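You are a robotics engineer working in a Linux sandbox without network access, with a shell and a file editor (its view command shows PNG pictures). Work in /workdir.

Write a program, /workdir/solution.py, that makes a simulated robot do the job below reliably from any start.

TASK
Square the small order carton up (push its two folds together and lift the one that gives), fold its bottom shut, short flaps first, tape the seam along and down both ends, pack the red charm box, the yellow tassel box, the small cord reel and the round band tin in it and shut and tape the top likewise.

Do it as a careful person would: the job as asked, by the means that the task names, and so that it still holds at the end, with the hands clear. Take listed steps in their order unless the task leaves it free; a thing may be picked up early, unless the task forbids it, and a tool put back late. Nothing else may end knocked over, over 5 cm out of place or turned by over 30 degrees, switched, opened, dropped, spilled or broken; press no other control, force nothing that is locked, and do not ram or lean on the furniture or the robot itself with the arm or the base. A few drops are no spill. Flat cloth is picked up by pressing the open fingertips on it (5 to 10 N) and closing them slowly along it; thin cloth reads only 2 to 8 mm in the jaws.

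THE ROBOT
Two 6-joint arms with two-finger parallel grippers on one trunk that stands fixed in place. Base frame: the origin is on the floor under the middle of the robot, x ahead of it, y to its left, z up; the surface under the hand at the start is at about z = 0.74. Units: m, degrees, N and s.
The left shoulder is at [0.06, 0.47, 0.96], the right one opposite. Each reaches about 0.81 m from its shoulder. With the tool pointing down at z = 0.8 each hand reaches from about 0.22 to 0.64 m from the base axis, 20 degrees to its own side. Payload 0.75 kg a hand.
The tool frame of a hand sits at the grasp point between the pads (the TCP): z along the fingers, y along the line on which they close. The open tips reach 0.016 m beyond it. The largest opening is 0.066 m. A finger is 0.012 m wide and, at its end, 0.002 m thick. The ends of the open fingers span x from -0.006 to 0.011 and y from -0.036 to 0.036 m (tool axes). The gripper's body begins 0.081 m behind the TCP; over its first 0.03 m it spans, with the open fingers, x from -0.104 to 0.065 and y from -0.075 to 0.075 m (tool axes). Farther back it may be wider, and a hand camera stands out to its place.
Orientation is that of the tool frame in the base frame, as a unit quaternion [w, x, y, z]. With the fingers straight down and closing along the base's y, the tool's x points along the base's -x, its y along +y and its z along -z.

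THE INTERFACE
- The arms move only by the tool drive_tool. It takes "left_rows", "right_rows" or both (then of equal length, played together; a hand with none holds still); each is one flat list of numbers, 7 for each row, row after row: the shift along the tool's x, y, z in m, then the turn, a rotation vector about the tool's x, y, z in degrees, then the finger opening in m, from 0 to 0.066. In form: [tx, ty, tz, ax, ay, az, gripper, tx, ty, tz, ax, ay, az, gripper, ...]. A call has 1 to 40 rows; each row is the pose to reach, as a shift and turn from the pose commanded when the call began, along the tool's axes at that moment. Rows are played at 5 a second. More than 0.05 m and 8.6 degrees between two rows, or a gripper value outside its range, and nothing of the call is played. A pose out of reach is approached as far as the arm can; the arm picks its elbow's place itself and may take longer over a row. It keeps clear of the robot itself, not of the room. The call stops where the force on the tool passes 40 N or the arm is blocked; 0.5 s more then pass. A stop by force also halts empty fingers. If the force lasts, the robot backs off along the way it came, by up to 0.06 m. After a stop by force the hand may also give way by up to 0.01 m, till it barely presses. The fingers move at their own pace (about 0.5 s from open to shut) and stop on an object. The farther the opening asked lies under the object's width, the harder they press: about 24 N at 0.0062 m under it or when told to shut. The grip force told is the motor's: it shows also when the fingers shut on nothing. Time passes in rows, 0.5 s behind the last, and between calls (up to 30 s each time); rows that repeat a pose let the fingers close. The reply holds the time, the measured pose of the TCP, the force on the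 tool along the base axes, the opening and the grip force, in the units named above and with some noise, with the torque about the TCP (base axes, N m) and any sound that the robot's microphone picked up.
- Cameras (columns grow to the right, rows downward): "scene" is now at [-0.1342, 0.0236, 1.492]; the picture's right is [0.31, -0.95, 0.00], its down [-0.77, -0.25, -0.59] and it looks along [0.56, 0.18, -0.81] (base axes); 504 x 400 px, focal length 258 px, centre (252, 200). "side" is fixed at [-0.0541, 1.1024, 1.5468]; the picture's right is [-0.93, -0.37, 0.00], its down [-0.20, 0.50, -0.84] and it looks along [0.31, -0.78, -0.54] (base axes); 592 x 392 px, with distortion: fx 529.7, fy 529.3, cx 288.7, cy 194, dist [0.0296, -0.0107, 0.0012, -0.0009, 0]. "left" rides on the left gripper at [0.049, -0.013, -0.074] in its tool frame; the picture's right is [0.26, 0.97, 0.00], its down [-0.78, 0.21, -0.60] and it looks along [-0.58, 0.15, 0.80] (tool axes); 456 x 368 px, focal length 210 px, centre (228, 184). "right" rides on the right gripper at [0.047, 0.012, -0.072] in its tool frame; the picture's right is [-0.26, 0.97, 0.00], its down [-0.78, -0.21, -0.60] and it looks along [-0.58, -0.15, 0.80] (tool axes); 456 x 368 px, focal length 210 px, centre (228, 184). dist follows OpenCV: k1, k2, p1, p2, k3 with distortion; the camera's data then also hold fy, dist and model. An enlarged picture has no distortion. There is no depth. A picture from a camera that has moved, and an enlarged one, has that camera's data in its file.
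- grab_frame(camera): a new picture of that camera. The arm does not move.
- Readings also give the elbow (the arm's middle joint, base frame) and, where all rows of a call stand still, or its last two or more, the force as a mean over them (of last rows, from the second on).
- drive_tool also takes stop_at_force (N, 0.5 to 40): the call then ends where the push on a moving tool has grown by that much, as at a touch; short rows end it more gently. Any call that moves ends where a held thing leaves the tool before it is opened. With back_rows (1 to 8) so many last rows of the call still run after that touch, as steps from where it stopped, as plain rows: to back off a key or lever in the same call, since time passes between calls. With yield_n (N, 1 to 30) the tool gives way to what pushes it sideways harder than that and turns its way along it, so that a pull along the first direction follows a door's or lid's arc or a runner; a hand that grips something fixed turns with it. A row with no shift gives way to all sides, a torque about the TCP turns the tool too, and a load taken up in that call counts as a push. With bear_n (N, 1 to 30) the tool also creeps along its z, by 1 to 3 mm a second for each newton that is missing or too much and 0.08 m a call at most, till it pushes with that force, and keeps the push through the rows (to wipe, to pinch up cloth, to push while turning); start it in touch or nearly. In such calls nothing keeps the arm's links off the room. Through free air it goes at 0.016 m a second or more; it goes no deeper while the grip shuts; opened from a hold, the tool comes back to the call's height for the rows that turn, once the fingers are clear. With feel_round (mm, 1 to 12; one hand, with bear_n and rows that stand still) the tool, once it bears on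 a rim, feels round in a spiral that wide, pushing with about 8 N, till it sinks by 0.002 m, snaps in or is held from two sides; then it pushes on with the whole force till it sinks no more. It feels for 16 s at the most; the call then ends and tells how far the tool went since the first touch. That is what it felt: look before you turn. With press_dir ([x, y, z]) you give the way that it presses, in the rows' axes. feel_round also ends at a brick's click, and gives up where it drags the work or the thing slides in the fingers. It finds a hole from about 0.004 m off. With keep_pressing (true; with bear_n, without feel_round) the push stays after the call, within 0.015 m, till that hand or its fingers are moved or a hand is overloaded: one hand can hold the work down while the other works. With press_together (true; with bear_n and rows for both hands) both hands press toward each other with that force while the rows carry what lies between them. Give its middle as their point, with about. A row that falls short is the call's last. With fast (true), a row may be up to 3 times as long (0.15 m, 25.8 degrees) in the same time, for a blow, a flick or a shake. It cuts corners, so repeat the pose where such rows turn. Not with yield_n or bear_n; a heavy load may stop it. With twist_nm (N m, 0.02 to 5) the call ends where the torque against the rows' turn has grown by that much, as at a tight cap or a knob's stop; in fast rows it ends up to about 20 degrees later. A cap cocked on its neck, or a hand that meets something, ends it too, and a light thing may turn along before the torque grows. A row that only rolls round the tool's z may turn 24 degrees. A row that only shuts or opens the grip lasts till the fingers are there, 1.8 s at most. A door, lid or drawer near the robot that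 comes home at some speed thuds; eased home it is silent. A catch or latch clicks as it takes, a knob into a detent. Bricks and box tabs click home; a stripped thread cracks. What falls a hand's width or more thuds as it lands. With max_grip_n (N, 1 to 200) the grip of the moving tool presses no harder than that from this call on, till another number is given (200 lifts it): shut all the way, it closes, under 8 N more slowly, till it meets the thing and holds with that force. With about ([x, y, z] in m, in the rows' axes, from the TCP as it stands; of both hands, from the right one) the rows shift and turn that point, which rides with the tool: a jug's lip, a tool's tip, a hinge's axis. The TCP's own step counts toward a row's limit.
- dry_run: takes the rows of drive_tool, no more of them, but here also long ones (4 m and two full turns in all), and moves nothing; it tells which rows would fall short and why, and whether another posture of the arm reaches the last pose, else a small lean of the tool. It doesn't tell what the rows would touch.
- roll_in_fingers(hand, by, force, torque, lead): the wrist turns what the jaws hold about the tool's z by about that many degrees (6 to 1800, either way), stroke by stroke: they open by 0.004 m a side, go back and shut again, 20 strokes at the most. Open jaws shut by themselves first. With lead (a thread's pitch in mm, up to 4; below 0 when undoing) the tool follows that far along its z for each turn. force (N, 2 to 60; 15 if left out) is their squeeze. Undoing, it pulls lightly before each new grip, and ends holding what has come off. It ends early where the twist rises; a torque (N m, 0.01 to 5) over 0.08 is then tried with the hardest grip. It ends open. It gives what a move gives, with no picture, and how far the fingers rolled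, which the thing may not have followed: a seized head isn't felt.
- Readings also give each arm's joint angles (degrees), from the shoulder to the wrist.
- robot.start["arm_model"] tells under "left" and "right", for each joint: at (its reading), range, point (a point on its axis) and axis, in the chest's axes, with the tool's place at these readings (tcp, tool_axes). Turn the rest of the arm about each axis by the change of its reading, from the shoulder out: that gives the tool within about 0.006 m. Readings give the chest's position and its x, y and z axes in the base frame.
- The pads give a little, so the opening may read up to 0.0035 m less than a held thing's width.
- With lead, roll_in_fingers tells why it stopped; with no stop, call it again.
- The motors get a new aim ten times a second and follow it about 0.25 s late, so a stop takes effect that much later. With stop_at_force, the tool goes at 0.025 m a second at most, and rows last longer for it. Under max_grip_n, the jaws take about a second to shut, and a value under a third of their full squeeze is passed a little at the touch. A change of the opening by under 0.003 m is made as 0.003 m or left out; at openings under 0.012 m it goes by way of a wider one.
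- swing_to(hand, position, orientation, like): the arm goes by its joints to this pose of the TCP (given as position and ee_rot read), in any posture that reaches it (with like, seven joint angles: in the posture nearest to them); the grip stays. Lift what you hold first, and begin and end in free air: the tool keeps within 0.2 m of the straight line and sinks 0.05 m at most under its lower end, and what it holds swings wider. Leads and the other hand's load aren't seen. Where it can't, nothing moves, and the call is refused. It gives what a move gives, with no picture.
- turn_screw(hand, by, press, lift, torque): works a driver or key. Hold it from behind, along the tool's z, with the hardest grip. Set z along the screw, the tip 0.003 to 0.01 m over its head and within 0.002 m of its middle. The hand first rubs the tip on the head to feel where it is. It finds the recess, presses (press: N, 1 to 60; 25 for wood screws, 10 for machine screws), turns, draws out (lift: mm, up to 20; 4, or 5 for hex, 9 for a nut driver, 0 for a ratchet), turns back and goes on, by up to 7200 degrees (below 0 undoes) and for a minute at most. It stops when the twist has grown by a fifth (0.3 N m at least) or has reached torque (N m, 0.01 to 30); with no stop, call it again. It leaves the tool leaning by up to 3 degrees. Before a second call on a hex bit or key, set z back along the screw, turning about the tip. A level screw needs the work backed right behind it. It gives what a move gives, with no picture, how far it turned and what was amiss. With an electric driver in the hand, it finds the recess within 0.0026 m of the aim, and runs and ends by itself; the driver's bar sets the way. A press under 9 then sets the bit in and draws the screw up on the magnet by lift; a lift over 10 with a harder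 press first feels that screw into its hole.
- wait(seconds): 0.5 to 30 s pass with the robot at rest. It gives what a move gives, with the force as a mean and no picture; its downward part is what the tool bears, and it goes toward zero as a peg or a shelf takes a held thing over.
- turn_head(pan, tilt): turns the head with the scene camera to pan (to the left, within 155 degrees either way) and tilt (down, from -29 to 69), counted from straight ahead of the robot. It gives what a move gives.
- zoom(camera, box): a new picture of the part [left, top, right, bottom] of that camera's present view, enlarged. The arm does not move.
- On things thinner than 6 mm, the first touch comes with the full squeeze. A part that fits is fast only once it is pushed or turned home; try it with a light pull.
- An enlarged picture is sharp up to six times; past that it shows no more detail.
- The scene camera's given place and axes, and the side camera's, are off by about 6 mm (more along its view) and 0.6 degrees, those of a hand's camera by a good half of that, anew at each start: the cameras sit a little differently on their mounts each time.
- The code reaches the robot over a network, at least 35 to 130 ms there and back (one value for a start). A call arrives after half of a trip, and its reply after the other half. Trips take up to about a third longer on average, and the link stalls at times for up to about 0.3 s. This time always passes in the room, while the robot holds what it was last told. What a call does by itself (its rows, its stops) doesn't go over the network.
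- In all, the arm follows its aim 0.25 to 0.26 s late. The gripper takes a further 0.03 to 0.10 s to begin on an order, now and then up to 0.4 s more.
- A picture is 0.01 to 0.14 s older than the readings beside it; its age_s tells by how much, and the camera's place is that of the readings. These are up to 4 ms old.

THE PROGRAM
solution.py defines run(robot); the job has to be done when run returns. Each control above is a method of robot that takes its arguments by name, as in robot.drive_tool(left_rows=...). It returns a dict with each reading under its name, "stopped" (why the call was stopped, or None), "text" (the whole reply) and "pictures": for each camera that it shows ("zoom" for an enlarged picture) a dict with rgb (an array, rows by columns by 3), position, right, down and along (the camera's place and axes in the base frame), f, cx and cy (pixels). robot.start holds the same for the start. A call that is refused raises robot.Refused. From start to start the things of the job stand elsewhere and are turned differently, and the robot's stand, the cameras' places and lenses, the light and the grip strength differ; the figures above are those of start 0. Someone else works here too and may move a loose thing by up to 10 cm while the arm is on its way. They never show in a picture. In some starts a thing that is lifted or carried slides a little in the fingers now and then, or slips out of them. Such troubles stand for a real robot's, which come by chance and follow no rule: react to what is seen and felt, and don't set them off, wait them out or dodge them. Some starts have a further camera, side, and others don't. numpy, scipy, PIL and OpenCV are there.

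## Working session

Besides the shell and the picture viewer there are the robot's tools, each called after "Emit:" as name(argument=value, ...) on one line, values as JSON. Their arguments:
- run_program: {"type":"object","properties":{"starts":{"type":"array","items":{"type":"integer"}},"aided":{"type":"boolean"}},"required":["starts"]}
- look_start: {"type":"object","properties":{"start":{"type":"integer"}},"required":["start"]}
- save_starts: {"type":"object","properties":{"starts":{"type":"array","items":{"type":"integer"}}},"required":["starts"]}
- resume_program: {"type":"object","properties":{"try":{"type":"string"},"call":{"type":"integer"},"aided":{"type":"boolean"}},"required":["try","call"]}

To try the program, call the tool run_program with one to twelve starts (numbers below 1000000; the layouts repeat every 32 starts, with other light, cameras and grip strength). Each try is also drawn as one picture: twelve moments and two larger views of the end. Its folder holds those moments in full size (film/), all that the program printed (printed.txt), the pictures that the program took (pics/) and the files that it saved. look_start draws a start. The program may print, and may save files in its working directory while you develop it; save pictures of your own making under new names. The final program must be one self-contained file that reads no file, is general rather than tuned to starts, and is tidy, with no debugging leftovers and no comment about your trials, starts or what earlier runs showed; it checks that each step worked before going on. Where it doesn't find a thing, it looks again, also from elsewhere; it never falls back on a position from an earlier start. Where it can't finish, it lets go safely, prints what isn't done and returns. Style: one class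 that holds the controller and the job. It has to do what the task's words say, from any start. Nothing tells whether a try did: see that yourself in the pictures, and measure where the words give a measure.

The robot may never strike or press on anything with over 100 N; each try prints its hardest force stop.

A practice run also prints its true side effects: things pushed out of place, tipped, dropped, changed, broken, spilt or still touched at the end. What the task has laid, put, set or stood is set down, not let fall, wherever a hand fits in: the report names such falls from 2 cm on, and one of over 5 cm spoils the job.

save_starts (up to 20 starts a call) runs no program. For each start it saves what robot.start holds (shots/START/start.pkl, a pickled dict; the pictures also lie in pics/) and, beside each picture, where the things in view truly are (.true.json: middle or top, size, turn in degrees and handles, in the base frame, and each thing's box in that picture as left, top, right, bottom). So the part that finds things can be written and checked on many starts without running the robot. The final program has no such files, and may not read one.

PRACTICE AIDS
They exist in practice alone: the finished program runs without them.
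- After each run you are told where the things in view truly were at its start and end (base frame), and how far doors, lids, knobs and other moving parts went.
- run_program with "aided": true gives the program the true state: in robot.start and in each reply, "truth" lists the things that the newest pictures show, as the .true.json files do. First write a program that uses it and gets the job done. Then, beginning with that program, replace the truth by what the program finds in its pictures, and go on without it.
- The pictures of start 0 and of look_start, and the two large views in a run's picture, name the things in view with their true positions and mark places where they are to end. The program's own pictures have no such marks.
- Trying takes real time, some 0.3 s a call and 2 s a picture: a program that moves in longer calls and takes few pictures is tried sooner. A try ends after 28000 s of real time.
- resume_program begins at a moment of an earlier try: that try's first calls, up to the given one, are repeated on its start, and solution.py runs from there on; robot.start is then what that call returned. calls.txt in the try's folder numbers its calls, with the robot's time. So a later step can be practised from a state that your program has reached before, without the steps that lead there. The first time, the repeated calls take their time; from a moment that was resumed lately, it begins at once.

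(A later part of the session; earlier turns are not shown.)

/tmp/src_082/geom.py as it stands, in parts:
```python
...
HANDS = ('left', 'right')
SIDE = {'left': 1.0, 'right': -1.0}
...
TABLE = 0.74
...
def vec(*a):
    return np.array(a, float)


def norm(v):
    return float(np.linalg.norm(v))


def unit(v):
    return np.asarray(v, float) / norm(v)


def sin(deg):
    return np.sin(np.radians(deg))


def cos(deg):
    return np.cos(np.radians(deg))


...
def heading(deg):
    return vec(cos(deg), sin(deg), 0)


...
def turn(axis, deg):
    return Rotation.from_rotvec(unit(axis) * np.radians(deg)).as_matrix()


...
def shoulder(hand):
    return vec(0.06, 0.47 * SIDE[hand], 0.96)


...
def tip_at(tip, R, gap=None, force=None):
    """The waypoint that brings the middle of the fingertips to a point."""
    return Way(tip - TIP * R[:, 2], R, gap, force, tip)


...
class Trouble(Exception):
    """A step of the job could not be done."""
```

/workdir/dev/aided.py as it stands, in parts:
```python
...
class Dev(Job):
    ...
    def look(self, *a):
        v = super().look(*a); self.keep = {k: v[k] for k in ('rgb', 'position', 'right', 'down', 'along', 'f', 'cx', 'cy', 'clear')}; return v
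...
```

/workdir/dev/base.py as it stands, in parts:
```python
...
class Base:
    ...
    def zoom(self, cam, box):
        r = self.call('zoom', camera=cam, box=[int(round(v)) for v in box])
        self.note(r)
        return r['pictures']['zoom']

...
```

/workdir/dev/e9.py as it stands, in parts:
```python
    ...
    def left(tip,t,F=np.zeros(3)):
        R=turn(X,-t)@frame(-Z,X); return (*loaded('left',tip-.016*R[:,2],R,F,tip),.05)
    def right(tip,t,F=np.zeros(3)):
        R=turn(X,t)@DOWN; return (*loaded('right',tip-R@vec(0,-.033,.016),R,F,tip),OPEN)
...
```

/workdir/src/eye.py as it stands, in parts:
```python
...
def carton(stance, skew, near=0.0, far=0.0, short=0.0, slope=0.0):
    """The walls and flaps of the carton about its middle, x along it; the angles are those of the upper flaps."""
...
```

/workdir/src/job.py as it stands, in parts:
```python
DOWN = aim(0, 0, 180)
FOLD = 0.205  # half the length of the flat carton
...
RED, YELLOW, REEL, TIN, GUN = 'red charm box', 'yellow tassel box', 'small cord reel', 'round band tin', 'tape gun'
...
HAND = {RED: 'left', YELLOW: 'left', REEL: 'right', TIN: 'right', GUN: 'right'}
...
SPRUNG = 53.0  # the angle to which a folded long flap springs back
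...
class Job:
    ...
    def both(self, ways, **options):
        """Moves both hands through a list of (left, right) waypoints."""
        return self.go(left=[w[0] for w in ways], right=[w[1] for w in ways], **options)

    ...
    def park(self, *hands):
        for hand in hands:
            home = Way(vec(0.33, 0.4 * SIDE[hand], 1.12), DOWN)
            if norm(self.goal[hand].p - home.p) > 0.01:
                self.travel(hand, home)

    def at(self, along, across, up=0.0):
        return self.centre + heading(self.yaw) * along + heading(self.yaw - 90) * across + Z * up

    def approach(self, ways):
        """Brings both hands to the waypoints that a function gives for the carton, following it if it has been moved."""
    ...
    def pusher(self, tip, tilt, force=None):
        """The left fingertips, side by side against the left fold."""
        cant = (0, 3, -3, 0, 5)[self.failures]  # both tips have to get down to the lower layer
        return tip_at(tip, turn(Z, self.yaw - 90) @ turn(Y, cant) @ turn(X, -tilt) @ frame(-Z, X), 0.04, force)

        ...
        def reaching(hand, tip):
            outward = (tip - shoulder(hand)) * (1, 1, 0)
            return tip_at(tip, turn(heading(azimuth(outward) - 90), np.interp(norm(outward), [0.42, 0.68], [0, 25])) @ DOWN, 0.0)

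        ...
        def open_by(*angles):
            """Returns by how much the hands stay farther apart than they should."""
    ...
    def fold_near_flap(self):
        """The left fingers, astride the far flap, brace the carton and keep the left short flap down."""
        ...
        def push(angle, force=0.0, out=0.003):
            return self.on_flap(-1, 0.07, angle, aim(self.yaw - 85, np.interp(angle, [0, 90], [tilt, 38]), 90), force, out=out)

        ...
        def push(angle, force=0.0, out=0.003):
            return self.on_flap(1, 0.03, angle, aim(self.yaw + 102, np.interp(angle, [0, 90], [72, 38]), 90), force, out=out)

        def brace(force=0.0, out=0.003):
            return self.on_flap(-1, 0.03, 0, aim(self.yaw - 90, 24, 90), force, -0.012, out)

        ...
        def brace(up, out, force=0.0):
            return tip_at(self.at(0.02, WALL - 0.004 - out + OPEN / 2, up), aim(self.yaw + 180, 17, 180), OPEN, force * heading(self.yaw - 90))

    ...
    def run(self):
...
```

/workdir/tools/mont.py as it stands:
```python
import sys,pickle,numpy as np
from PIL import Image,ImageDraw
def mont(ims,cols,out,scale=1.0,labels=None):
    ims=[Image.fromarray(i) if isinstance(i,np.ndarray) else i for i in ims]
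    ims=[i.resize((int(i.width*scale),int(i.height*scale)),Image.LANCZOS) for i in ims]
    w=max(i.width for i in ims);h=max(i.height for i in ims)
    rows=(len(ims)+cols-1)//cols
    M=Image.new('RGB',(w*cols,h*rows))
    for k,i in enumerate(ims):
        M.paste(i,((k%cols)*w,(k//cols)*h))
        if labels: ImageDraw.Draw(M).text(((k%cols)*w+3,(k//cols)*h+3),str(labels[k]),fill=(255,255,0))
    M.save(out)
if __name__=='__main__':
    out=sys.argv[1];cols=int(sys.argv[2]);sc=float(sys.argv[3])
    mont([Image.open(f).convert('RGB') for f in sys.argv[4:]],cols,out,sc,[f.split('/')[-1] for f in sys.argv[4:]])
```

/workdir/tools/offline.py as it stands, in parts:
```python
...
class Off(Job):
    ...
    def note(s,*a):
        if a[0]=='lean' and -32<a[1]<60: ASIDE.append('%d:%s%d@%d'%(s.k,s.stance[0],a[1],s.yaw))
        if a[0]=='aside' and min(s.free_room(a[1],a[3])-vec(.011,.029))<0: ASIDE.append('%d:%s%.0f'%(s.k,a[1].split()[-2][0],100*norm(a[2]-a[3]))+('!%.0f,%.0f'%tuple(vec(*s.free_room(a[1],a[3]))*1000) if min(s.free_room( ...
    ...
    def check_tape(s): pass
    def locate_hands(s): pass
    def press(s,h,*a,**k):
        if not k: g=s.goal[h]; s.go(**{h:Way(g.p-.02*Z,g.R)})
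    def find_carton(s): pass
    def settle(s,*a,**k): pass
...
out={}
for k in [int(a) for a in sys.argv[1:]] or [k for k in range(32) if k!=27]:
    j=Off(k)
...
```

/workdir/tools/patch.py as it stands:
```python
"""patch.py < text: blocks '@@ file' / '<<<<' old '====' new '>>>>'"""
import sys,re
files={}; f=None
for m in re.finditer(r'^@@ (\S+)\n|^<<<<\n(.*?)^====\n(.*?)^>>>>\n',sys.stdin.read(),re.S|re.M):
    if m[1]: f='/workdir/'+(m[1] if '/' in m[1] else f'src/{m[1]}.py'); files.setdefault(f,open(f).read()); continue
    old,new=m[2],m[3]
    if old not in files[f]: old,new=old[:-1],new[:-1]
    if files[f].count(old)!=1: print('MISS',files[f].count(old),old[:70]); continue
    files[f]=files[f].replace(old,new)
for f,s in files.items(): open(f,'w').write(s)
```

Emit:
run_program(starts=[145,125,15,124,26], aided=true)

```text
start 145: the program ran to its end; ended at 216 s after 192 calls; force stops 3, the hardest at 64 N; side effects: none; picture: runs/101_start145/film.png
truly, at the start (base frame, m): small order carton middle [0.424, 0.041, 0.742], turned -111.0 degrees; red charm box middle [0.386, 0.251, 0.758], turned 38.0 degrees; small order carton inside top [0.383, 0.056, 0.828], turned -111.0 degrees; yellow tassel box middle [0.5, 0.261, 0.756], turned -93.0 degrees; small cord reel middle [0.298, -0.295, 0.759], turned 89.0 degrees; round band tin middle [0.466, -0.301, 0.755], turned -99.0 degrees; small order carton back wall middle [0.365, -0.118, 0.752], turned to 178.0 degrees (shut 90.0, open 0.0); small order carton back bottom flap middle [0.277, -0.086, 0.752], turned to 0.0 degrees (shut 90.0, open 0.0); small order carton back top flap middle [0.453, -0.151, 0.752], turned to 0.0 degrees (shut 90.0, open 0.0); small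 order carton left bottom flap middle [0.353, 0.105, 0.749], turned to 0.0 degrees (shut 90.0, open 0.0); small order carton front bottom flap middle [0.337, 0.074, 0.742], turned to 0.0 degrees (shut 90.0, open 0.0); small order carton left wall middle [0.437, 0.074, 0.749], turned to 2.0 degrees (shut 90.0, open 0.0); small order carton front top flap middle [0.512, 0.008, 0.742], turned to 0.0 degrees (shut 90.0, open 0.0); small order carton left top flap middle [0.521, 0.042, 0.749], turned to 0.0 degrees (shut 90.0, open 0.0); carton leaflet middle [0.714, 0.031, 0.873], turned -96.0 degrees
truly, at the end (base frame, m): small order carton middle [0.424, 0.041, 0.746], turned -111.0 degrees; red charm box middle [0.386, 0.25, 0.758], turned 38.0 degrees; small order carton inside top [0.382, 0.053, 0.833], turned -111.0 degrees; yellow tassel box middle [0.499, 0.282, 0.756], turned -94.0 degrees; small cord reel middle [0.289, -0.336, 0.759], turned 83.0 degrees; round band tin middle [0.475, -0.289, 0.758], turned -94.0 degrees; small order carton right top flap middle [0.437, -0.183, 0.742], turned to -0.0 degrees (shut 90.0, open 0.0); small order carton left bottom flap middle [0.352, 0.105, 0.754], turned to 0.0 degrees (shut 90.0, open 0.0); small order carton back top flap middle [0.453, -0.152, 0.75], turned to 0.4 degrees (shut 90.0, open 0.0); small order carton front bottom flap middle [0.337, 0.073, 0.746], turned to 0.0 degrees (shut 90.0, open 0.0); small order carton left wall middle [0.437, 0.073, 0.754], turned to 2.0 degrees (shut 90.0, open 0.0); small order carton back wall middle [0.365, -0.119, 0.75], turned to 178.0 degrees (shut 90.0, open 0.0); red tape gun middle [0.502, -0.445, 0.769], turned 5.0 degrees; small order carton left top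 flap middle [0.521, 0.042, 0.754], turned to 0.0 degrees (shut 90.0, open 0.0); small order carton back bottom flap middle [0.277, -0.086, 0.75], turned to 0.0 degrees (shut 90.0, open 0.0); small order carton front top flap middle [0.512, 0.008, 0.746], turned to 0.0 degrees (shut 90.0, open 0.0)
truly, parts that move: small order carton back wall turns from 90 (shut) to 0 (open) degrees: 178 at the start, 178 to 178 on the way, 178 at the end; small order carton back bottom flap turns from 90 (shut) to 0 (open) degrees: 0 at the start, 0 to 0 on the way, 0 at the end; small order carton back top flap turns from 90 (shut) to 0 (open) degrees: 0 at the start, 0 to 0.4 on the way, 0.4 at the end; small order carton left bottom flap turns from 90 (shut) to 0 (open) degrees: 0 at the start, 0 to 0 on the way, 0 at the end; small order carton front bottom flap turns from 90 (shut) to 0 (open) degrees: 0 at the start, 0 to 0 on the way, 0 at the end; small order carton left wall turns from 90 (shut) to 0 (open) degrees: 2 at the start, 2 to 2 on the way, 2 at the end; small order carton front top flap turns from 90 (shut) to 0 (open) degrees: 0 at the start, 0 to 0 on the way, 0 at the end; small order carton left top flap turns from 90 (shut) to 0 (open) degrees: 0 at the start, 0 to 0 on the way, 0 at the end
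Trying again to make room, because stopped in row 1 (right hand): the force on the tool passed its limit at 64 N (the readings are from after the stop).
Trying again to make room, because stopped in row 1 (left hand): the force on the tool passed its limit at 50 N (the readings are from after the stop).

start 125: the program ran to its end; ended at 313 s after 211 calls; force stops 2, the hardest at 52 N; side effects: none; picture: runs/101_start125/film.png
truly, at the start (base frame, m): small order carton middle [0.482, 0.035, 0.742], turned -90.0 degrees; red charm box middle [0.362, 0.211, 0.758], turned 143.0 degrees; small order carton inside top [0.437, 0.035, 0.828], turned -90.0 degrees; yellow tassel box middle [0.606, 0.255, 0.756], turned -60.0 degrees; small cord reel middle [0.352, -0.301, 0.759], turned -29.0 degrees; round band tin middle [0.509, -0.313, 0.755], turned 100.0 degrees; small order carton back bottom flap middle [0.388, -0.135, 0.752], turned to 0.0 degrees (shut 90.0, open 0.0); small order carton back wall middle [0.482, -0.135, 0.752], turned to 178.0 degrees (shut 90.0, open 0.0); small order carton left bottom flap middle [0.392, 0.07, 0.749], turned to 0.0 degrees (shut 90.0, open 0.0); small order carton back top flap middle [0.576, -0.135, 0.752], turned to 0.0 degrees (shut 90.0, open 0.0); small order carton front bottom flap middle [0.388, 0.035, 0.742], turned to 0.0 degrees (shut 90.0, open 0.0); small order carton left wall middle [0.482, 0.07, 0.749], turned to 2.0 degrees (shut 90.0, open 0.0); small order carton front top flap middle [0.576, 0.035, 0.742], turned to 0.0 degrees (shut 90.0, open 0.0); small order carton left top flap middle [0.572, 0.07, 0.749], turned to 0.0 degrees (shut 90.0, open 0.0); red tape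 gun middle [0.511, -0.438, 0.769], turned 5.0 degrees
truly, at the end (base frame, m): small order carton middle [0.455, -0.034, 0.742], turned -66.0 degrees; red charm box middle [0.339, 0.242, 0.758], turned 142.0 degrees; small order carton inside top [0.414, -0.052, 0.828], turned -66.0 degrees; yellow tassel box middle [0.606, 0.255, 0.756], turned -60.0 degrees; small cord reel middle [0.327, -0.335, 0.759], turned -31.0 degrees; round band tin middle [0.579, -0.325, 0.755], turned 111.0 degrees; red tape gun middle [0.511, -0.438, 0.769], turned 5.0 degrees; small order carton left wall middle [0.441, -0.002, 0.749], turned to 2.0 degrees (shut 90.0, open 0.0); small order carton left top flap middle [0.523, 0.034, 0.749], turned to 0.1 degrees (shut 90.0, open 0.0); small order carton left bottom flap middle [0.358, -0.038, 0.749], turned to 0.1 degrees (shut 90.0, open 0.0); small order carton back wall middle [0.522, -0.19, 0.752], turned to 178.0 degrees (shut 90.0, open 0.0); small order carton front top flap middle [0.541, 0.004, 0.742], turned to 0.2 degrees (shut 90.0, open 0.0); small order carton front bottom flap middle [0.368, -0.071, 0.742], turned to 0.0 degrees (shut 90.0, open 0.0); small order carton back top flap middle [0.608, -0.152, 0.752], turned to 0.0 degrees (shut 90.0, open 0.0); small order carton back bottom flap middle [0.436, -0.227, 0.752], turned to 0.0 degrees (shut 90.0, open 0.0); spare tape roll middle [0.877, -0.43, 0.764], turned 90.0 degrees
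truly, parts that move: small order carton back bottom flap turns from 90 (shut) to 0 (open) degrees: 0 at the start, 0 to 0 on the way, 0 at the end; small order carton back wall turns from 90 (shut) to 0 (open) degrees: 178 at the start, 176.9 to 178 on the way, 178 at the end; small order carton left bottom flap turns from 90 (shut) to 0 (open) degrees: 0 at the start, 0 to 0.1 on the way, 0.1 at the end; small order carton back top flap turns from 90 (shut) to 0 (open) degrees: 0 at the start, 0 to 0 on the way, 0 at the end; small order carton front bottom flap turns from 90 (shut) to 0 (open) degrees: 0 at the start, 0 to 0.1 on the way, 0 at the end; small order carton left wall turns from 90 (shut) to 0 (open) degrees: 2 at the start, 2 to 3.1 on the way, 2 at the end; small order carton front top flap turns from 90 (shut) to 0 (open) degrees: 0 at the start, 0 to 0.4 on the way, 0.2 at the end; small order carton left top flap turns from 90 (shut) to 0 (open) degrees: 0 at the start, 0 to 0.1 on the way, 0.1 at the end

start 15: the program ran to its end; ended at 273 s after 170 calls; force stops 1, the hardest at 40 N; side effects: none; picture: runs/101_start15/film.png
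truly, at the start (base frame, m): red charm box middle [0.319, 0.254, 0.758], turned -122.0 degrees; small order carton inside top [0.387, 0.035, 0.828], turned -90.0 degrees; yellow tassel box middle [0.512, 0.346, 0.756], turned 95.0 degrees; small cord reel middle [0.343, -0.303, 0.759], turned -100.0 degrees; round band tin middle [0.452, -0.325, 0.755], turned -90.0 degrees; small order carton back bottom flap middle [0.338, -0.135, 0.752], turned to 0.0 degrees (shut 90.0, open 0.0); small order carton left bottom flap middle [0.342, 0.07, 0.749], turned to 0.0 degrees (shut 90.0, open 0.0); small order carton right bottom flap middle [0.342, -0.17, 0.745], turned to -0.0 degrees (shut 90.0, open 0.0); small order carton front bottom flap middle [0.338, 0.035, 0.742], turned to 0.0 degrees (shut 90.0, open 0.0); small order carton back wall middle [0.432, -0.135, 0.752], turned to 178.0 degrees (shut 90.0, open 0.0); small order carton left wall middle [0.432, 0.07, 0.749], turned to 2.0 degrees (shut 90.0, open 0.0); small order carton right wall middle [0.432, -0.17, 0.745], turned to 2.0 degrees (shut 90.0, open 0.0); small order carton left top flap middle [0.522, 0.07, 0.749], turned to 0.0 degrees (shut 90.0, open 0.0); small order carton back top flap middle [0.526, -0.135, 0.752], turned to 0.0 degrees (shut 90.0, open 0.0); small order carton right top flap middle [0.522, -0.17, 0.745], turned to -0.0 degrees (shut 90.0, open 0.0); small order carton front top flap middle [0.526, 0.035, 0.742], turned to 0.0 degrees (shut 90.0, open 0.0)
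truly, at the end (base frame, m): small order carton middle [0.412, 0.063, 0.742], turned -86.0 degrees; red charm box middle [0.315, 0.274, 0.758], turned -130.0 degrees; small order carton inside top [0.367, 0.06, 0.828], turned -86.0 degrees; yellow tassel box middle [0.512, 0.346, 0.756], turned 95.0 degrees; small cord reel middle [0.299, -0.334, 0.759], turned -71.0 degrees; round band tin middle [0.452, -0.325, 0.755], turned -90.0 degrees; small order carton left wall middle [0.409, 0.098, 0.749], turned to 2.0 degrees (shut 90.0, open 0.0); small order carton right wall middle [0.427, -0.142, 0.745], turned to 2.0 degrees (shut 90.0, open 0.0); small order carton right top flap middle [0.516, -0.135, 0.745], turned to 0.2 degrees (shut 90.0, open 0.0); small order carton left top flap middle [0.499, 0.105, 0.749], turned to 0.1 degrees (shut 90.0, open 0.0); small order carton left bottom flap middle [0.319, 0.091, 0.749], turned to 0.1 degrees (shut 90.0, open 0.0); small order carton back wall middle [0.424, -0.106, 0.752], turned to 178.0 degrees (shut 90.0, open 0.0); small order carton back top flap middle [0.518, -0.1, 0.751], turned to 0.2 degrees (shut 90.0, open 0.0); small order carton right bottom flap middle [0.337, -0.148, 0.745], turned to 0.1 degrees (shut 90.0, open 0.0); small order carton front top flap middle [0.505, 0.07, 0.742], turned to 0.2 degrees (shut 90.0, open 0.0); small order carton front bottom flap middle [0.318, 0.056, 0.742], turned to 0.1 degrees (shut 90.0, open 0.0)
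truly, parts that move: small order carton back bottom flap turns from 90 (shut) to 0 (open) degrees: 0 at the start, 0 to 0 on the way, 0 at the end; small order carton left bottom flap turns from 90 (shut) to 0 (open) degrees: 0 at the start, -0.1 to 0.1 on the way, 0.1 at the end; small order carton right bottom flap turns from 90 (shut) to 0 (open) degrees: -0 at the start, -0.1 to 0.1 on the way, 0.1 at the end; small order carton front bottom flap turns from 90 (shut) to 0 (open) degrees: 0 at the start, 0 to 0.1 on the way, 0.1 at the end; small order carton back wall turns from 90 (shut) to 0 (open) degrees: 178 at the start, 171.7 to 178 on the way, 178 at the end; small order carton left wall turns from 90 (shut) to 0 (open) degrees: 2 at the start, 2 to 8.3 on the way, 2 at the end; small order carton right wall turns from 90 (shut) to 0 (open) degrees: 2 at the start, 2 to 8.3 on the way, 2 at the end; small order carton left top flap turns from 90 (shut) to 0 (open) degrees: 0 at the start, 0 to 0.2 on the way, 0.1 at the end

start 124: the program ran to its end; ended at 354 s after 222 calls; force stops 0; side effects: none; picture: runs/101_start124/film.png
truly, at the start (base frame, m): small order carton middle [0.411, 0.186, 0.742], turned -77.0 degrees; red charm box middle [0.352, 0.4, 0.758], turned -57.0 degrees; small order carton inside top [0.368, 0.176, 0.828], turned -77.0 degrees; yellow tassel box middle [0.602, 0.398, 0.756], turned 74.0 degrees; small cord reel middle [0.35, -0.154, 0.759], turned 115.0 degrees; round band tin middle [0.496, -0.173, 0.755], turned -84.0 degrees; small order carton back bottom flap middle [0.358, -0.001, 0.752], turned to 0.0 degrees (shut 90.0, open 0.0); small order carton back wall middle [0.449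, 0.02, 0.752], turned to 178.0 degrees (shut 90.0, open 0.0); small order carton left top flap middle [0.491, 0.24, 0.749], turned to 0.0 degrees (shut 90.0, open 0.0); small order carton front bottom flap middle [0.32, 0.165, 0.742], turned to 0.0 degrees (shut 90.0, open 0.0); small order carton left wall middle [0.404, 0.22, 0.749], turned to 2.0 degrees (shut 90.0, open 0.0); small order carton back top flap middle [0.54, 0.041, 0.752], turned to 0.0 degrees (shut 90.0, open 0.0); small order carton front top flap middle [0.503, 0.206, 0.742], turned to 0.0 degrees (shut 90.0, open 0.0); small order carton left bottom flap middle [0.316, 0.2, 0.749], turned to 0.0 degrees (shut 90.0, open 0.0); white yarn cone middle [0.707, 0.55, 0.807], turned 90.0 degrees; gold yarn cone middle [0.797, 0.42, 0.807], turned 90.0 degrees
truly, at the end (base frame, m): small order carton middle [0.43, 0.167, 0.742], turned -82.0 degrees; red charm box middle [0.351, 0.423, 0.758], turned -58.0 degrees; small order carton inside top [0.386, 0.161, 0.828], turned -82.0 degrees; yellow tassel box middle [0.602, 0.398, 0.756], turned 74.0 degrees; small cord reel middle [0.53, -0.494, 0.759], turned 9.0 degrees; round band tin middle [0.558, -0.225, 0.755], turned -92.0 degrees; small order carton left wall middle [0.425, 0.202, 0.749], turned to 2.0 degrees (shut 90.0, open 0.0); small order carton left top flap middle [0.514, 0.215, 0.749], turned to 0.1 degrees (shut 90.0, open 0.0); small order carton left bottom flap middle [0.336, 0.189, 0.749], turned to 0.0 degrees (shut 90.0, open 0.0); small order carton back wall middle [0.455, -0.001, 0.752], turned to 178.0 degrees (shut 90.0, open 0.0); small order carton right bottom flap middle [0.371, -0.048, 0.745], turned to 0.2 degrees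 (shut 90.0, open 0.0); small order carton front top flap middle [0.523, 0.181, 0.742], turned to 0.3 degrees (shut 90.0, open 0.0); small order carton back top flap middle [0.548, 0.013, 0.752], turned to 0.0 degrees (shut 90.0, open 0.0); small order carton front bottom flap middle [0.338, 0.154, 0.742], turned to 0.3 degrees (shut 90.0, open 0.0); small order carton back bottom flap middle [0.362, -0.014, 0.752], turned to 0.1 degrees (shut 90.0, open 0.0); red tape gun middle [0.495, -0.37, 0.769], turned 6.0 degrees
truly, parts that move: small order carton back bottom flap turns from 90 (shut) to 0 (open) degrees: 0 at the start, 0 to 0.1 on the way, 0.1 at the end; small order carton back wall turns from 90 (shut) to 0 (open) degrees: 178 at the start, 172.6 to 178 on the way, 178 at the end; small order carton left top flap turns from 90 (shut) to 0 (open) degrees: 0 at the start, 0 to 0.1 on the way, 0.1 at the end; small order carton front bottom flap turns from 90 (shut) to 0 (open) degrees: 0 at the start, 0 to 0.3 on the way, 0.3 at the end; small order carton left wall turns from 90 (shut) to 0 (open) degrees: 2 at the start, 2 to 7.4 on the way, 2 at the end; small order carton back top flap turns from 90 (shut) to 0 (open) degrees: 0 at the start, 0 to 0 on the way, 0 at the end; small order carton front top flap turns from 90 (shut) to 0 (open) degrees: 0 at the start, 0 to 0.3 on the way, 0.3 at the end; small order carton left bottom flap turns from 90 (shut) to 0 (open) degrees: 0 at the start, 0 to 0.1 on the way, 0 at the end

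start 26: the program ran to its end; ended at 248 s after 161 calls; force stops 2, the hardest at 52 N; side effects: none; picture: runs/101_start26/film.png
truly, at the start (base frame, m): red charm box middle [0.431, 0.269, 0.758], turned -68.0 degrees; small order carton inside top [0.401, 0.035, 0.828], turned -89.0 degrees; yellow tassel box middle [0.561, 0.282, 0.756], turned 82.0 degrees; small cord reel middle [0.358, -0.329, 0.759], turned 150.0 degrees; round band tin middle [0.506, -0.326, 0.755], turned 6.0 degrees; small order carton left bottom flap middle [0.355, 0.069, 0.749], turned to 0.0 degrees (shut 90.0, open 0.0); small order carton back bottom flap middle [0.356, -0.136, 0.752], turned to 0.0 degrees (shut 90.0, open 0.0); small order carton front bottom flap middle [0.352, 0.033, 0.742], turned to 0.0 degrees (shut 90.0, open 0.0); small order carton left wall middle [0.445, 0.071, 0.749], turned to 2.0 degrees (shut 90.0, open 0.0); small order carton back wall middle [0.449, -0.134, 0.752], turned to 178.0 degrees (shut 90.0, open 0.0); small order carton left top flap middle [0.535, 0.073, 0.749], turned to 0.0 degrees (shut 90.0, open 0.0); small order carton front top flap middle [0.539, 0.038, 0.742], turned to 0.0 degrees (shut 90.0, open 0.0); small order carton back top flap middle [0.543, -0.132, 0.752], turned to 0.0 degrees (shut 90.0, open 0.0)
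truly, at the end (base frame, m): small order carton middle [0.443, 0.086, 0.742], turned -93.0 degrees; red charm box middle [0.432, 0.268, 0.758], turned -67.0 degrees; small order carton inside top [0.398, 0.088, 0.828], turned -93.0 degrees; yellow tassel box middle [0.561, 0.282, 0.756], turned 82.0 degrees; small cord reel middle [0.333, -0.344, 0.759], turned 150.0 degrees; round band tin middle [0.506, -0.326, 0.755], turned 6.0 degrees; small order carton left wall middle [0.445, 0.121, 0.749], turned to 2.0 degrees (shut 90.0, open 0.0); small order carton left bottom flap middle [0.355, 0.126, 0.749], turned to 0.1 degrees (shut 90.0, open 0.0); small order carton back wall middle [0.433, -0.084, 0.752], turned to 178.0 degrees (shut 90.0, open 0.0); small order carton left top flap middle [0.535, 0.116, 0.749], turned to 0.1 degrees (shut 90.0, open 0.0); small order carton right bottom flap middle [0.341, -0.114, 0.745], turned to -0.0 degrees (shut 90.0, open 0.0); small order carton back top flap middle [0.527, -0.089, 0.752], turned to 0.1 degrees (shut 90.0, open 0.0); small order carton front bottom flap middle [0.349, 0.091, 0.742], turned to 0.1 degrees (shut 90.0, open 0.0); small order carton front top flap middle [0.537, 0.08, 0.742], turned to 0.1 degrees (shut 90.0, open 0.0); small order carton back bottom flap middle [0.339, -0.078, 0.752], turned to 0.1 degrees (shut 90.0, open 0.0); red tape gun middle [0.48, -0.476, 0.769], turned 3.0 degrees
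truly, parts that move: small order carton left bottom flap turns from 90 (shut) to 0 (open) degrees: 0 at the start, 0 to 0.1 on the way, 0.1 at the end; small order carton back bottom flap turns from 90 (shut) to 0 (open) degrees: 0 at the start, 0 to 0.1 on the way, 0.1 at the end; small order carton front bottom flap turns from 90 (shut) to 0 (open) degrees: 0 at the start, 0 to 0.1 on the way, 0.1 at the end; small order carton left wall turns from 90 (shut) to 0 (open) degrees: 2 at the start, 2 to 7 on the way, 2 at the end; small order carton back wall turns from 90 (shut) to 0 (open) degrees: 178 at the start, 172.9 to 178 on the way, 178 at the end; small order carton left top flap turns from 90 (shut) to 0 (open) degrees: 0 at the start, 0 to 0.1 on the way, 0.1 at the end; small order carton front top flap turns from 90 (shut) to 0 (open) degrees: 0 at the start, 0 to 0.3 on the way, 0.1 at the end; small order carton back top flap turns from 90 (shut) to 0 (open) degrees: 0 at the start, 0 to 0.1 on the way, 0.1 at the end
```

```bash
cd /workdir; for s in 145 125 15 124 26; do echo == $s $(grep -c "out of reach" runs/101_start$s/log.txt); sed -n '/^## 2/,$p' runs/101_start$s/log.txt | grep -v "carton [0-9]\|TEXT" | cut -c1-110 | head -8; done
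```

```text
== 145 0
== 125 0
## 2 square the carton @119
   the right hand did not get down to the table
   STOP 165 in row 1 (right hand): limit at 52 N  r10,-19,11 F-2,-0,2
   stopped in row 1 (right hand): the force on the tool passed its limit 
lean  3.1/ 8  2.0/ 5  2.0/-1   T       T     at 484,-94 101 -85
   STOP 168 in row 7 (right hand): limit at 43 N  r-1,8,10 F-2,-1,5
   stopped in row 7 (right hand): the force on the tool passed its limit 
   the right hand did not get down to the table
== 15 0
## 2 square the carton @62
lean  2.0/ 8  2.0/ 9  6.3/12  2.0/10  2.0/ 0 at 419,-5 86 -85
   STOP 146 in row 11 (right hand): limit at 40 N  r4,-28,-4 F-0,0,3
   stopped in row 11 (right hand): the force on the tool passed its limit
lean  5.2/ 8  5.3/ 9   T      6.7/13  8.3/18 at 416,-21 94 -85
== 124 0
## 2 square the carton @112
lean  2.0/ 4  4.1/ 6  3.6/ 7  2.0/ 6  7.4/16 at 430,90 102 -85
lean  2.0/ 5  5.1/ 9  3.1/ 5  2.0/ 5  6.4/12 at 442,83 98 -85
== 26 0
## 2 square the carton @64
lean  5.4/10  5.4/10  5.7/11  6.4/13  7.0/14 at 442,-51 88 -85
   STOP 156 in row 1 (left hand): limit at 50 N  l11,-2,19 F-4,3,9
   stopped in row 1 (left hand): the force on the tool passed its limit a
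   STOP 159 in row 7 (left hand): limit at 52 N  l3,4,19 F-0,0,5
   stopped in row 7 (left hand): the force on the tool passed its limit a
lean  6.3/12  2.0/ 7  2.0/ 9   T       T     at 436,2 86 -85
```

```bash
cd /workdir && sed -n '/aside cord/,$p' runs/101_start145/log.txt | grep -v "thing " | cut -c1-135 | head -30; sed -n '84,90p' runs/101_start145/calls.txt | tr '\n' ' '; sed -n '152,157p' runs/101_start26/calls.txt | tr '\n' ' '; grep "^lean" runs/101_start125/log.txt
```

```text
[93|96] aside cord [0.297,-0.294,0.759] [0.3,-0.33,0.759]: item-tcp(35,104,364) t0
[107|112] at cord: R e(2,1,1) F(-2,-1,1) g66 item-tcp(7,8,6) t0
[110|115] gripped cord: R e(4,2,1) F(-1,-1,4) g53 item-tcp(8,8,5) t0
   STOP 114 in row 1 (right hand): limit at 64 N  r-5,1,0 F-6,-4,13
!TROUBLE stopped in row 1 (right hand): the force on the tool passed its limit at 64 N (the reading
[117]   carton 1% E(1,-2,-0)  | [4, 0, 0]
[121|128] aside band [0.477,-0.288,0.755] [0.48,-0.31,0.755]: item-tcp(-150,114,362) t0
[138|145] at band: R e(-1,0,1) F(-1,-1,1) g66 item-tcp(13,18,7) t0
[141|149] gripped band: R e(1,1,1) F(-1,-2,0) g54 item-tcp(14,16,7) t0
[152]   carton 1% E(0,-2,-0) wall2 | [4, 0, 0]
   STOP 154 in row 1 (left hand): limit at 50 N  l6,-3,16 F-1,1,4
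!TROUBLE stopped in row 1 (left hand): the force on the tool passed its limit at 50 N (the readings
[158]   carton 1% E(0,-2,-0)  | [4, 0, 0]
[162|177] aside band [0.474,-0.291,0.755] [0.48,-0.31,0.755]: item-tcp(-144,104,366) t0
[176|191] at band: R e(1,1,1) F(-3,-1,1) g66 item-tcp(14,18,7) t0
[179|195] gripped band: R e(4,2,2) F(-1,0,-1) g54 item-tcp(16,16,6) t0
[190]   carton 2% E(3,-3,-1) wall2 | [4, 0, 0]
   STOP 191 in row 5 (left hand): limit at 46 N  l1,-1,16 F-1,0,5
!TROUBLE stopped in row 5 (left hand): the force on the tool passed its limit at 46 N (the readings
[192|216] end : L e(0,0,0) F(-1,0,5) g1 R e(0,0,0) F(1,1,-1) g0 | wall2
FAILED RuntimeError('dev stop') ['attempt:664', 'note:1736', 'note:1636']
84 84.6 s wait 85 84.7 s zoom 86 86.5 s drive_tool 87 87.5 s drive_tool 88 90.2 s drive_tool 89 91.4 s drive_tool 90 93.0 s drive_tool 152 236.0 s drive_tool 153 237.6 s drive_tool 154 237.7 s zoom 155 240.3 s drive_tool 156 241.4 s drive_tool 157 243.0 s drive_tool lean  3.1/ 8  2.0/ 5  2.0/-1   T       T     at 484,-94 101 -85
lean   T      2.0/ 8  2.0/ 0  2.0/-1   T     at 488,-112 113 -85
```

```bash
cd /workdir; python3 - <<'E'
import glob,subprocess
calls=[l.split() for l in open('runs/099_start140/calls.txt')]
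s=''.join(x[3][0] for x in calls); W=[i for i,c in enumerate(s) if c=='w']; print(W[-3:], s[W[-2]-25:W[-1]+25])
c=sorted(glob.glob('runs/099_start140/pics/*zoom.png')); k=s[:W[-1]].count('z')
calls=[l.split() for l in open('runs/099_start138/calls.txt')]
s=''.join(x[3][0] for x in calls); print(s[30:130])
d=sorted(glob.glob('runs/099_start138/pics/*left.png')); e=sorted(glob.glob('runs/099_start138/pics/*zoom.png'))
subprocess.run(['python3','tools/mont.py','view/a.png','3','0.8',c[k-2],c[k-1],c[k],e[13],d[3],d[5]])
E
```

```text
[458, 487, 495] dddddddddddzddzggdzddddddwdzddzddwddzddzggddddddddzddzddzd
zdgddgdzdgdddgdddddddddzzzdgdddgddddddddzzzdgdddgddddddddzzzdgdddgdddddddddzzzdgdddgddddddddzzzdgddd
```

View /workdir/view/a.png

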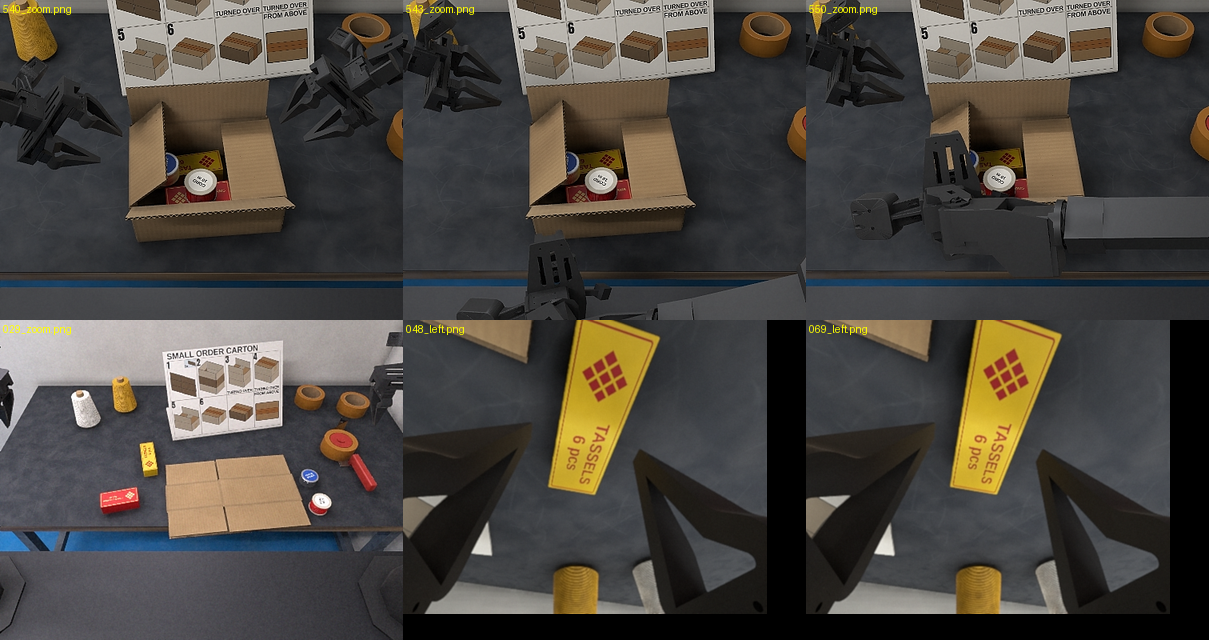

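```bash
cd /workdir && python3 tools/patch.py <<'P'
@@ job
<<<<
    def lifter(self, tip, swivel, tilt, force=None):
        """The lower right fingertip against the right fold; unswivelled, the upper one reaches over the carton."""
        R = turn(heading(self.yaw - 90), 2.5 * sin(swivel) * (self.failures > 0)) @ turn(Z, self.yaw - 90 + swivel) @ turn(X, tilt) @ DOWN
====
    def lifter(self, tip, swivel, tilt, force=None, under=0.0):
        """The lower right fingertip against the right fold, slanted under it; unswivelled, the upper one reaches over the carton."""
        R = turn(heading(self.yaw - 90), under) @ turn(Z, self.yaw - 90 + swivel) @ turn(X, tilt) @ DOWN
>>>>
<<<<
    def touch_table(self, hand, tip):
====
    def touch_down(self, ways, right_tip):
        """Sets both hands on the table, at the waypoints that a function gives by height; returns the heights that the fingertips read."""
        self.approach(partial(ways, 0.08))
        self.both([ways(0.05)], step=0.012)
        self.settle(*HANDS)
        self.both([ways(0.024)], step=0.012)
        return vec(self.touch_table('left', partial(self.tip, 'left')), self.touch_table('right', right_tip))

    def touch_table(self, hand, tip):
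>>>>
<<<<
    def turn_flat(self):
        """Turns the flat carton between two fingertips, stroke by stroke, till its folds lie to the left and right."""
        def beside(turned, out, heights):
            arm = turn(Z, self.yaw + turned) @ (spot + out * unit(spot))
            return [reaching(hand, vec(*(self.centre + SIDE[hand] * arm)[:2], height)) for hand, height in zip(HANDS, heights)]
====
    def strokes(self):
        """The strokes that bring the flat carton's folds within the hands' reach: the yaw before, the turn, and the left fingertip's spot."""
        def stroke(yaw):
            spots = [side * vec(along, across * np.sign(by), 0) for along, across in ((-0.07, 0.135), (FOLD, 0.1)) for side in (1, -1)]
            return yaw, by, max(spots, key=lambda spot: min(y - 20 * abs(x) for x, y, _ in (turn(Z, yaw + turned) @ spot for turned in (0, by))))

        if 76 < self.yaw < 115:
            return []
        yaws, by = np.linspace(self.yaw, 90, int(abs(90 - self.yaw) / 25) + 1, endpoint=False, retstep=True)
        return [stroke(yaw) for yaw in yaws]

    def turn_flat(self):
        """Turns the flat carton on the table between two fingertips at opposite spots of its edge."""
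        def beside(turned, out, heights):
            arm = turn(Z, self.yaw + turned) @ (spot + out * unit(spot))
            return [reaching(hand, vec(*(self.centre + SIDE[hand] * arm)[:2], height)) for hand, height in zip(HANDS, heights)]
>>>>
<<<<
        def abreast(spot):
            """How well a spot for the left fingertip keeps to the left of the middle, and so both hands off the robot's platform."""
            return min(y - 20 * abs(x) for x, y, _ in (turn(Z, self.yaw + turned) @ spot for turned in (0, by)))

        for _ in range(10):
            by = np.clip(90 - self.yaw, -25, 25)
            if abs(by) < 10:
                return self.park(*HANDS)
            spot = max((side * vec(along, across * np.sign(by), 0) for along, across in ((-0.07, 0.135), (FOLD, 0.1)) for side in (1, -1)), key=abreast)
            self.approach(partial(beside, 0, 0.025, [TABLE + 0.07] * 2))
            self.both([beside(0, 0.025, [TABLE + 0.02] * 2)], step=0.012)
            self.settle(*HANDS)
            ground = vec(*(self.touch_table(hand, partial(self.tip, hand)) for hand in HANDS))
====
        for _ in range(10):
            if not self.strokes():
                return self.park(*HANDS)
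            _, by, spot = self.strokes()[0]
            ground = self.touch_down(lambda up: beside(0, 0.025, [TABLE + up] * 2), partial(self.tip, 'right'))
>>>>
<<<<
self.lifter(self.at(0.03 - FOLD, 0), s, 22)[:2])[5] < 166), -45)
        self.approach(partial(beside, 0.08))
        self.both([beside(0.05), beside(0.02)], step=0.012)
        self.settle(*HANDS)
        ground = self.touch_table('left', partial(self.tip, 'left')), self.touch_table('right', self.lifter_tip)
====
self.lifter(self.at(0.03 - FOLD, 0), s, 22)[:2])[5] < 160), -45)
        ground = self.touch_down(beside, self.lifter_tip)
>>>>
<<<<
        nearest = self.centre[0] - 0.135 * abs(sin(yaw)) - FOLD * abs(cos(yaw))
        if nearest < 0.188:
            shift, tips = (0.215 - nearest) * X, (fence.at + 0.003 * Z, self.goal['right'].at)
            self.both([(tip_at(tips[0] + s, fence.R, None, -9 * u), tip_at(tips[1] + s, ram.R, None, 9 * u)) for s in (0, shift)], step=0.01, hold=2)
            self.centre = self.centre + shift
            raise Trouble("the carton lay too far under the robot's platform to open")
        slide, more = np.clip((left - 0.125 * u)[1] - 0.01, 0, 0.18), 0.0

        def opened(angle):
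            """Once the left wall is steep, the left fingertips leave the table and the carton slides to the right."""
====
        slide, more = np.clip((left - 0.125 * u)[1] - 0.01, 0, 0.18), 0.0

        def shove(shift):
            self.both([(self.pusher(left + s + 0.003 * Z, 12, -9 * u), self.lifter(right + s + 0.003 * Z, swivel, 22, 9 * u)) for s in (0, shift)], step=0.01, hold=2)
            self.centre = self.centre + shift

        def opened(angle):
            """The fold gives only where the fingers bear near its crease, so at first they rock.

            Once the left wall is steep, the left fingertips leave the table and the carton slides to the right."""
            rock = 1 + 0.15 * self.failures
            tilt = np.interp(angle, [30, 48, 85], [12, 16, 42]) + rock * np.interp(angle, [2, 4.5, 5, 6], [0, 5, 5, 0])
            under = rock * np.interp(angle, [1, 5, 6, 12], [0, 7, 7, 0])
>>>>
<<<<
            return (self.pusher(left + shift + rise * (Z - 0.3 * u), np.interp(angle, [30, 48, 85], [12, 16, 42]), -push * across * u + Z * np.interp(angle, [17, 44], [-7, 0])),
                    self.lifter(fold, np.interp(angle, [25, 70], [swivel, 0]), np.interp(angle, [60, 85], [22, 30]), push * (across * u - down * Z)))
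====
            return (self.pusher(left + shift + rise * (Z - 0.3 * u), tilt, -push * across * u + Z * np.interp(angle, [17, 44], [-7, 0])),
                    self.lifter(fold, np.interp(angle, [25, 70], [swivel, 0]), np.interp(angle, [60, 85], [22, 30]), push * (across * u - down * Z), under))
>>>>
<<<<
        open_by(0.1, 0.2, 0.5, 1, 2, 4, 8, 12, 17, 22, 25)
====
        nearest = self.centre[0] - 0.135 * abs(sin(yaw)) - FOLD * abs(cos(yaw))
        if nearest < 0.188:
            shove((0.215 - nearest) * X)
            raise Trouble("the carton lay too far under the robot's platform to open")
        open_by(0.1, 0.2, 0.5, 1, *np.arange(2, 6.1, 0.5), 6, 6, 7, 8, 10, 12, 17, 22, 25)
>>>>
<<<<
            open_by(17, 8, 1)
====
            open_by(17, 12, 1)
            shove(-0.024 * u)
>>>>
<<<<
    def crosswise(self):
        """Whether the flat carton lies so that the hands cannot get at both folds."""
        return not 77 < self.yaw < 115

====
>>>>
<<<<
        needed += [(self.centre, turn(Z, self.yaw + turned), vec(FOLD, 0.135, 1)) for turned in np.linspace(0, 90 - self.yaw, 12) if self.crosswise()]
====
        for R, spot in [(turn(Z, yaw + share * by), spot) for yaw, by, spot in self.strokes() for share in (0, 0.5, 1)]:
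            needed += [(self.centre, R, vec(FOLD, 0.135, 1))] + [(self.centre + R @ (spot + 0.02 * unit(spot)) * side, R, vec(0.03, 0.03, 1)) for side in (1, -1)]
>>>>
<<<<
        if self.crosswise():
====
        if self.strokes():
>>>>
<<<<
TIN: (0.06, 0.018, 0.035, 14)
====
TIN: (0.05, 0.025, 0.035, 14)
>>>>
<<<<
        self.slide(*self.taping)
        self.approach(lambda: (push(self.flaps[1], out=0.03), brace(out=0.03)))
====
        if self.flaps[0] < SPRUNG:
            self.fold_near_flap()
        self.slide(*self.taping)
        if self.near_flap_stands():
            self.flaps = 0, *self.flaps[1:]
            raise Trouble('the near flap still stands')
        self.approach(lambda: (push(self.flaps[1], out=0.03), brace(out=0.03)))
>>>>
<<<<
    def fold_far_flap(self):
====
    def near_flap_stands(self):
        """Whether the carton, seen from aslant, looks more as it would with its near flap upright."""
        self.park('right')
        view = self.look(self.centre, 0.33)
        folded, upright = (self.fit_carton(view, (near, *self.flaps[1:]))[1] for near in (SPRUNG, -5))
        self.note('taped', 'near', 100 * folded, 100 * upright)
        return upright < folded - 0.005

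    def fold_far_flap(self):
>>>>
@@ see
<<<<
    def sight_carton(self, guesses=None, slope=0.0, loose=False):
        """Fits the carton to a new picture from each guess (yaw, skew), a flat one at a slope; returns whether it looks as expected."""
        view, (near, far, short) = self.look(self.centre, 0.33), self.flaps
====
    def fit_carton(self, view, flaps, guesses=None, slope=0.0, loose=False):
        """Fits the carton to a view from each guess (yaw, skew), a flat one at a slope; returns the best fit and the doubt in it."""
        near, far, short = flaps
>>>>
<<<<
        (x, y, yaw, *angles), doubt = min(fits, key=lambda fit: fit[1])
        self.note('fit', doubt, angles)
        fitting = doubt < (0.15 if self.stance == 'top' and near < 0 else 0.1)  # what is packed does not look like card
====
        return min(fits, key=lambda fit: fit[1])

    def sight_carton(self, *guesses, **options):
        """Takes the carton's place from a new picture; returns whether it looks as expected."""
        (x, y, yaw, *angles), doubt = self.fit_carton(self.look(self.centre, 0.33), self.flaps, *guesses, **options)
        self.note('fit', doubt, angles)
        fitting = doubt < (0.15 if self.stance == 'top' and self.flaps[0] <= 0 else 0.1)  # what is packed does not look like card
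>>>>
<<<<
            if 0.03 < length < 0.2 and middle[0] > (0.255 if name == TIN else 0.2) and norm((middle - shoulder(HAND[name]))[:2]) < 0.8 and not inside:
====
            taken = name == GUN and any(norm((middle - self.things[other][0])[:2]) < 0.04 for other in self.things if other != GUN)
            if 0.03 < length < 0.2 and middle[0] > (0.255 if name == TIN else 0.2) and norm((middle - shoulder(HAND[name]))[:2]) < 0.8 and not (inside or taken):
>>>>
P
python3 - <<'E'
import re
s=open('/workdir/tools/offline.py').read()
s=s.replace("    def locate_hands(s): pass\n","    def locate_hands(s): pass\n    def near_flap_stands(s): return False\n").replace("for k in range(32) if k!=27","for k in range(32)")
open('/workdir/tools/offline.py','w').write(s)
E
N=3 python3 tools/offline.py 2>&1 | cut -c1-260 | head -14; sed -n '/^def colours/,/^def /p' src/eye.py | head -24; cat tools/mod.py; cat runs/099_start136/pics/440_zoom.json | tr -d ' \n' | cut -c1-400
```

```text
4 TROUBLE the carton lay too far under the robot's platform to open ['square'] lying
3:b16!13,26 17:c4!-2,24 27:c1!2,20 31:c29!52,18
l:pick r tape=-28(13)
l:make_room/t r q5=-2(21)[-4,21,117,0,10,0] tape=0(30)
l:put_down r q5=-12(21)[-4,31,117,0,0,0] cord=12(23) tape=-2(17)
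l:square l char=-1(26)
l:square r q5=-1(10)[18,24,123,-15,11,112]
l:turn_flat l plat=11(27)
def colours(rgb):
    """Sorts the pixels of a picture by their tint, and the untinted ones by their brightness too."""
    light = np.log(cv2.GaussianBlur(rgb.astype(np.float32), (0, 0), 0.8) + 4)
    tint = -np.diff(light, axis=-1)
    tint -= np.median(tint[np.abs(tint).max(-1) < 0.15], 0)
    nearest = np.linalg.norm(tint[:, :, None] - np.float32(list(TINTS.values())), axis=-1).argmin(-1)
    masks = {name: nearest == k for k, name in enumerate(TINTS)}
    masks['yellow'] |= (rgb[..., 1] > 225) & (tint[..., 0] < 0.1) & (tint[..., 1] > 0.25)  # paled by glare
    light = light[..., 1] - np.percentile(light[..., 1][masks['grey']], 40)
    return {**masks, 'white': masks['grey'] & (light > 0.7), 'light': light, 'warmth': tint[..., 0]}


def project(view, points):
import re
def load():
    s=open('/workdir/src/geom.py').read()+open('/workdir/src/eye.py').read()+open('/workdir/src/job.py').read().replace('#CTRL','\n'+open('/workdir/src/ctrl.py').read()).replace('#SEE',open('/workdir/src/see.py').read())
    g={}; exec(s,g); return g
{"position":[-0.1263,0.0,1.4975],"right":[0.0,-1.0,0.0],"down":[-0.7668,0.0,-0.6419],"along":[0.6419,0.0,-0.7668],"f":1049.2,"cx":295.1,"cy":163.7,"age_s":0.042}
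```

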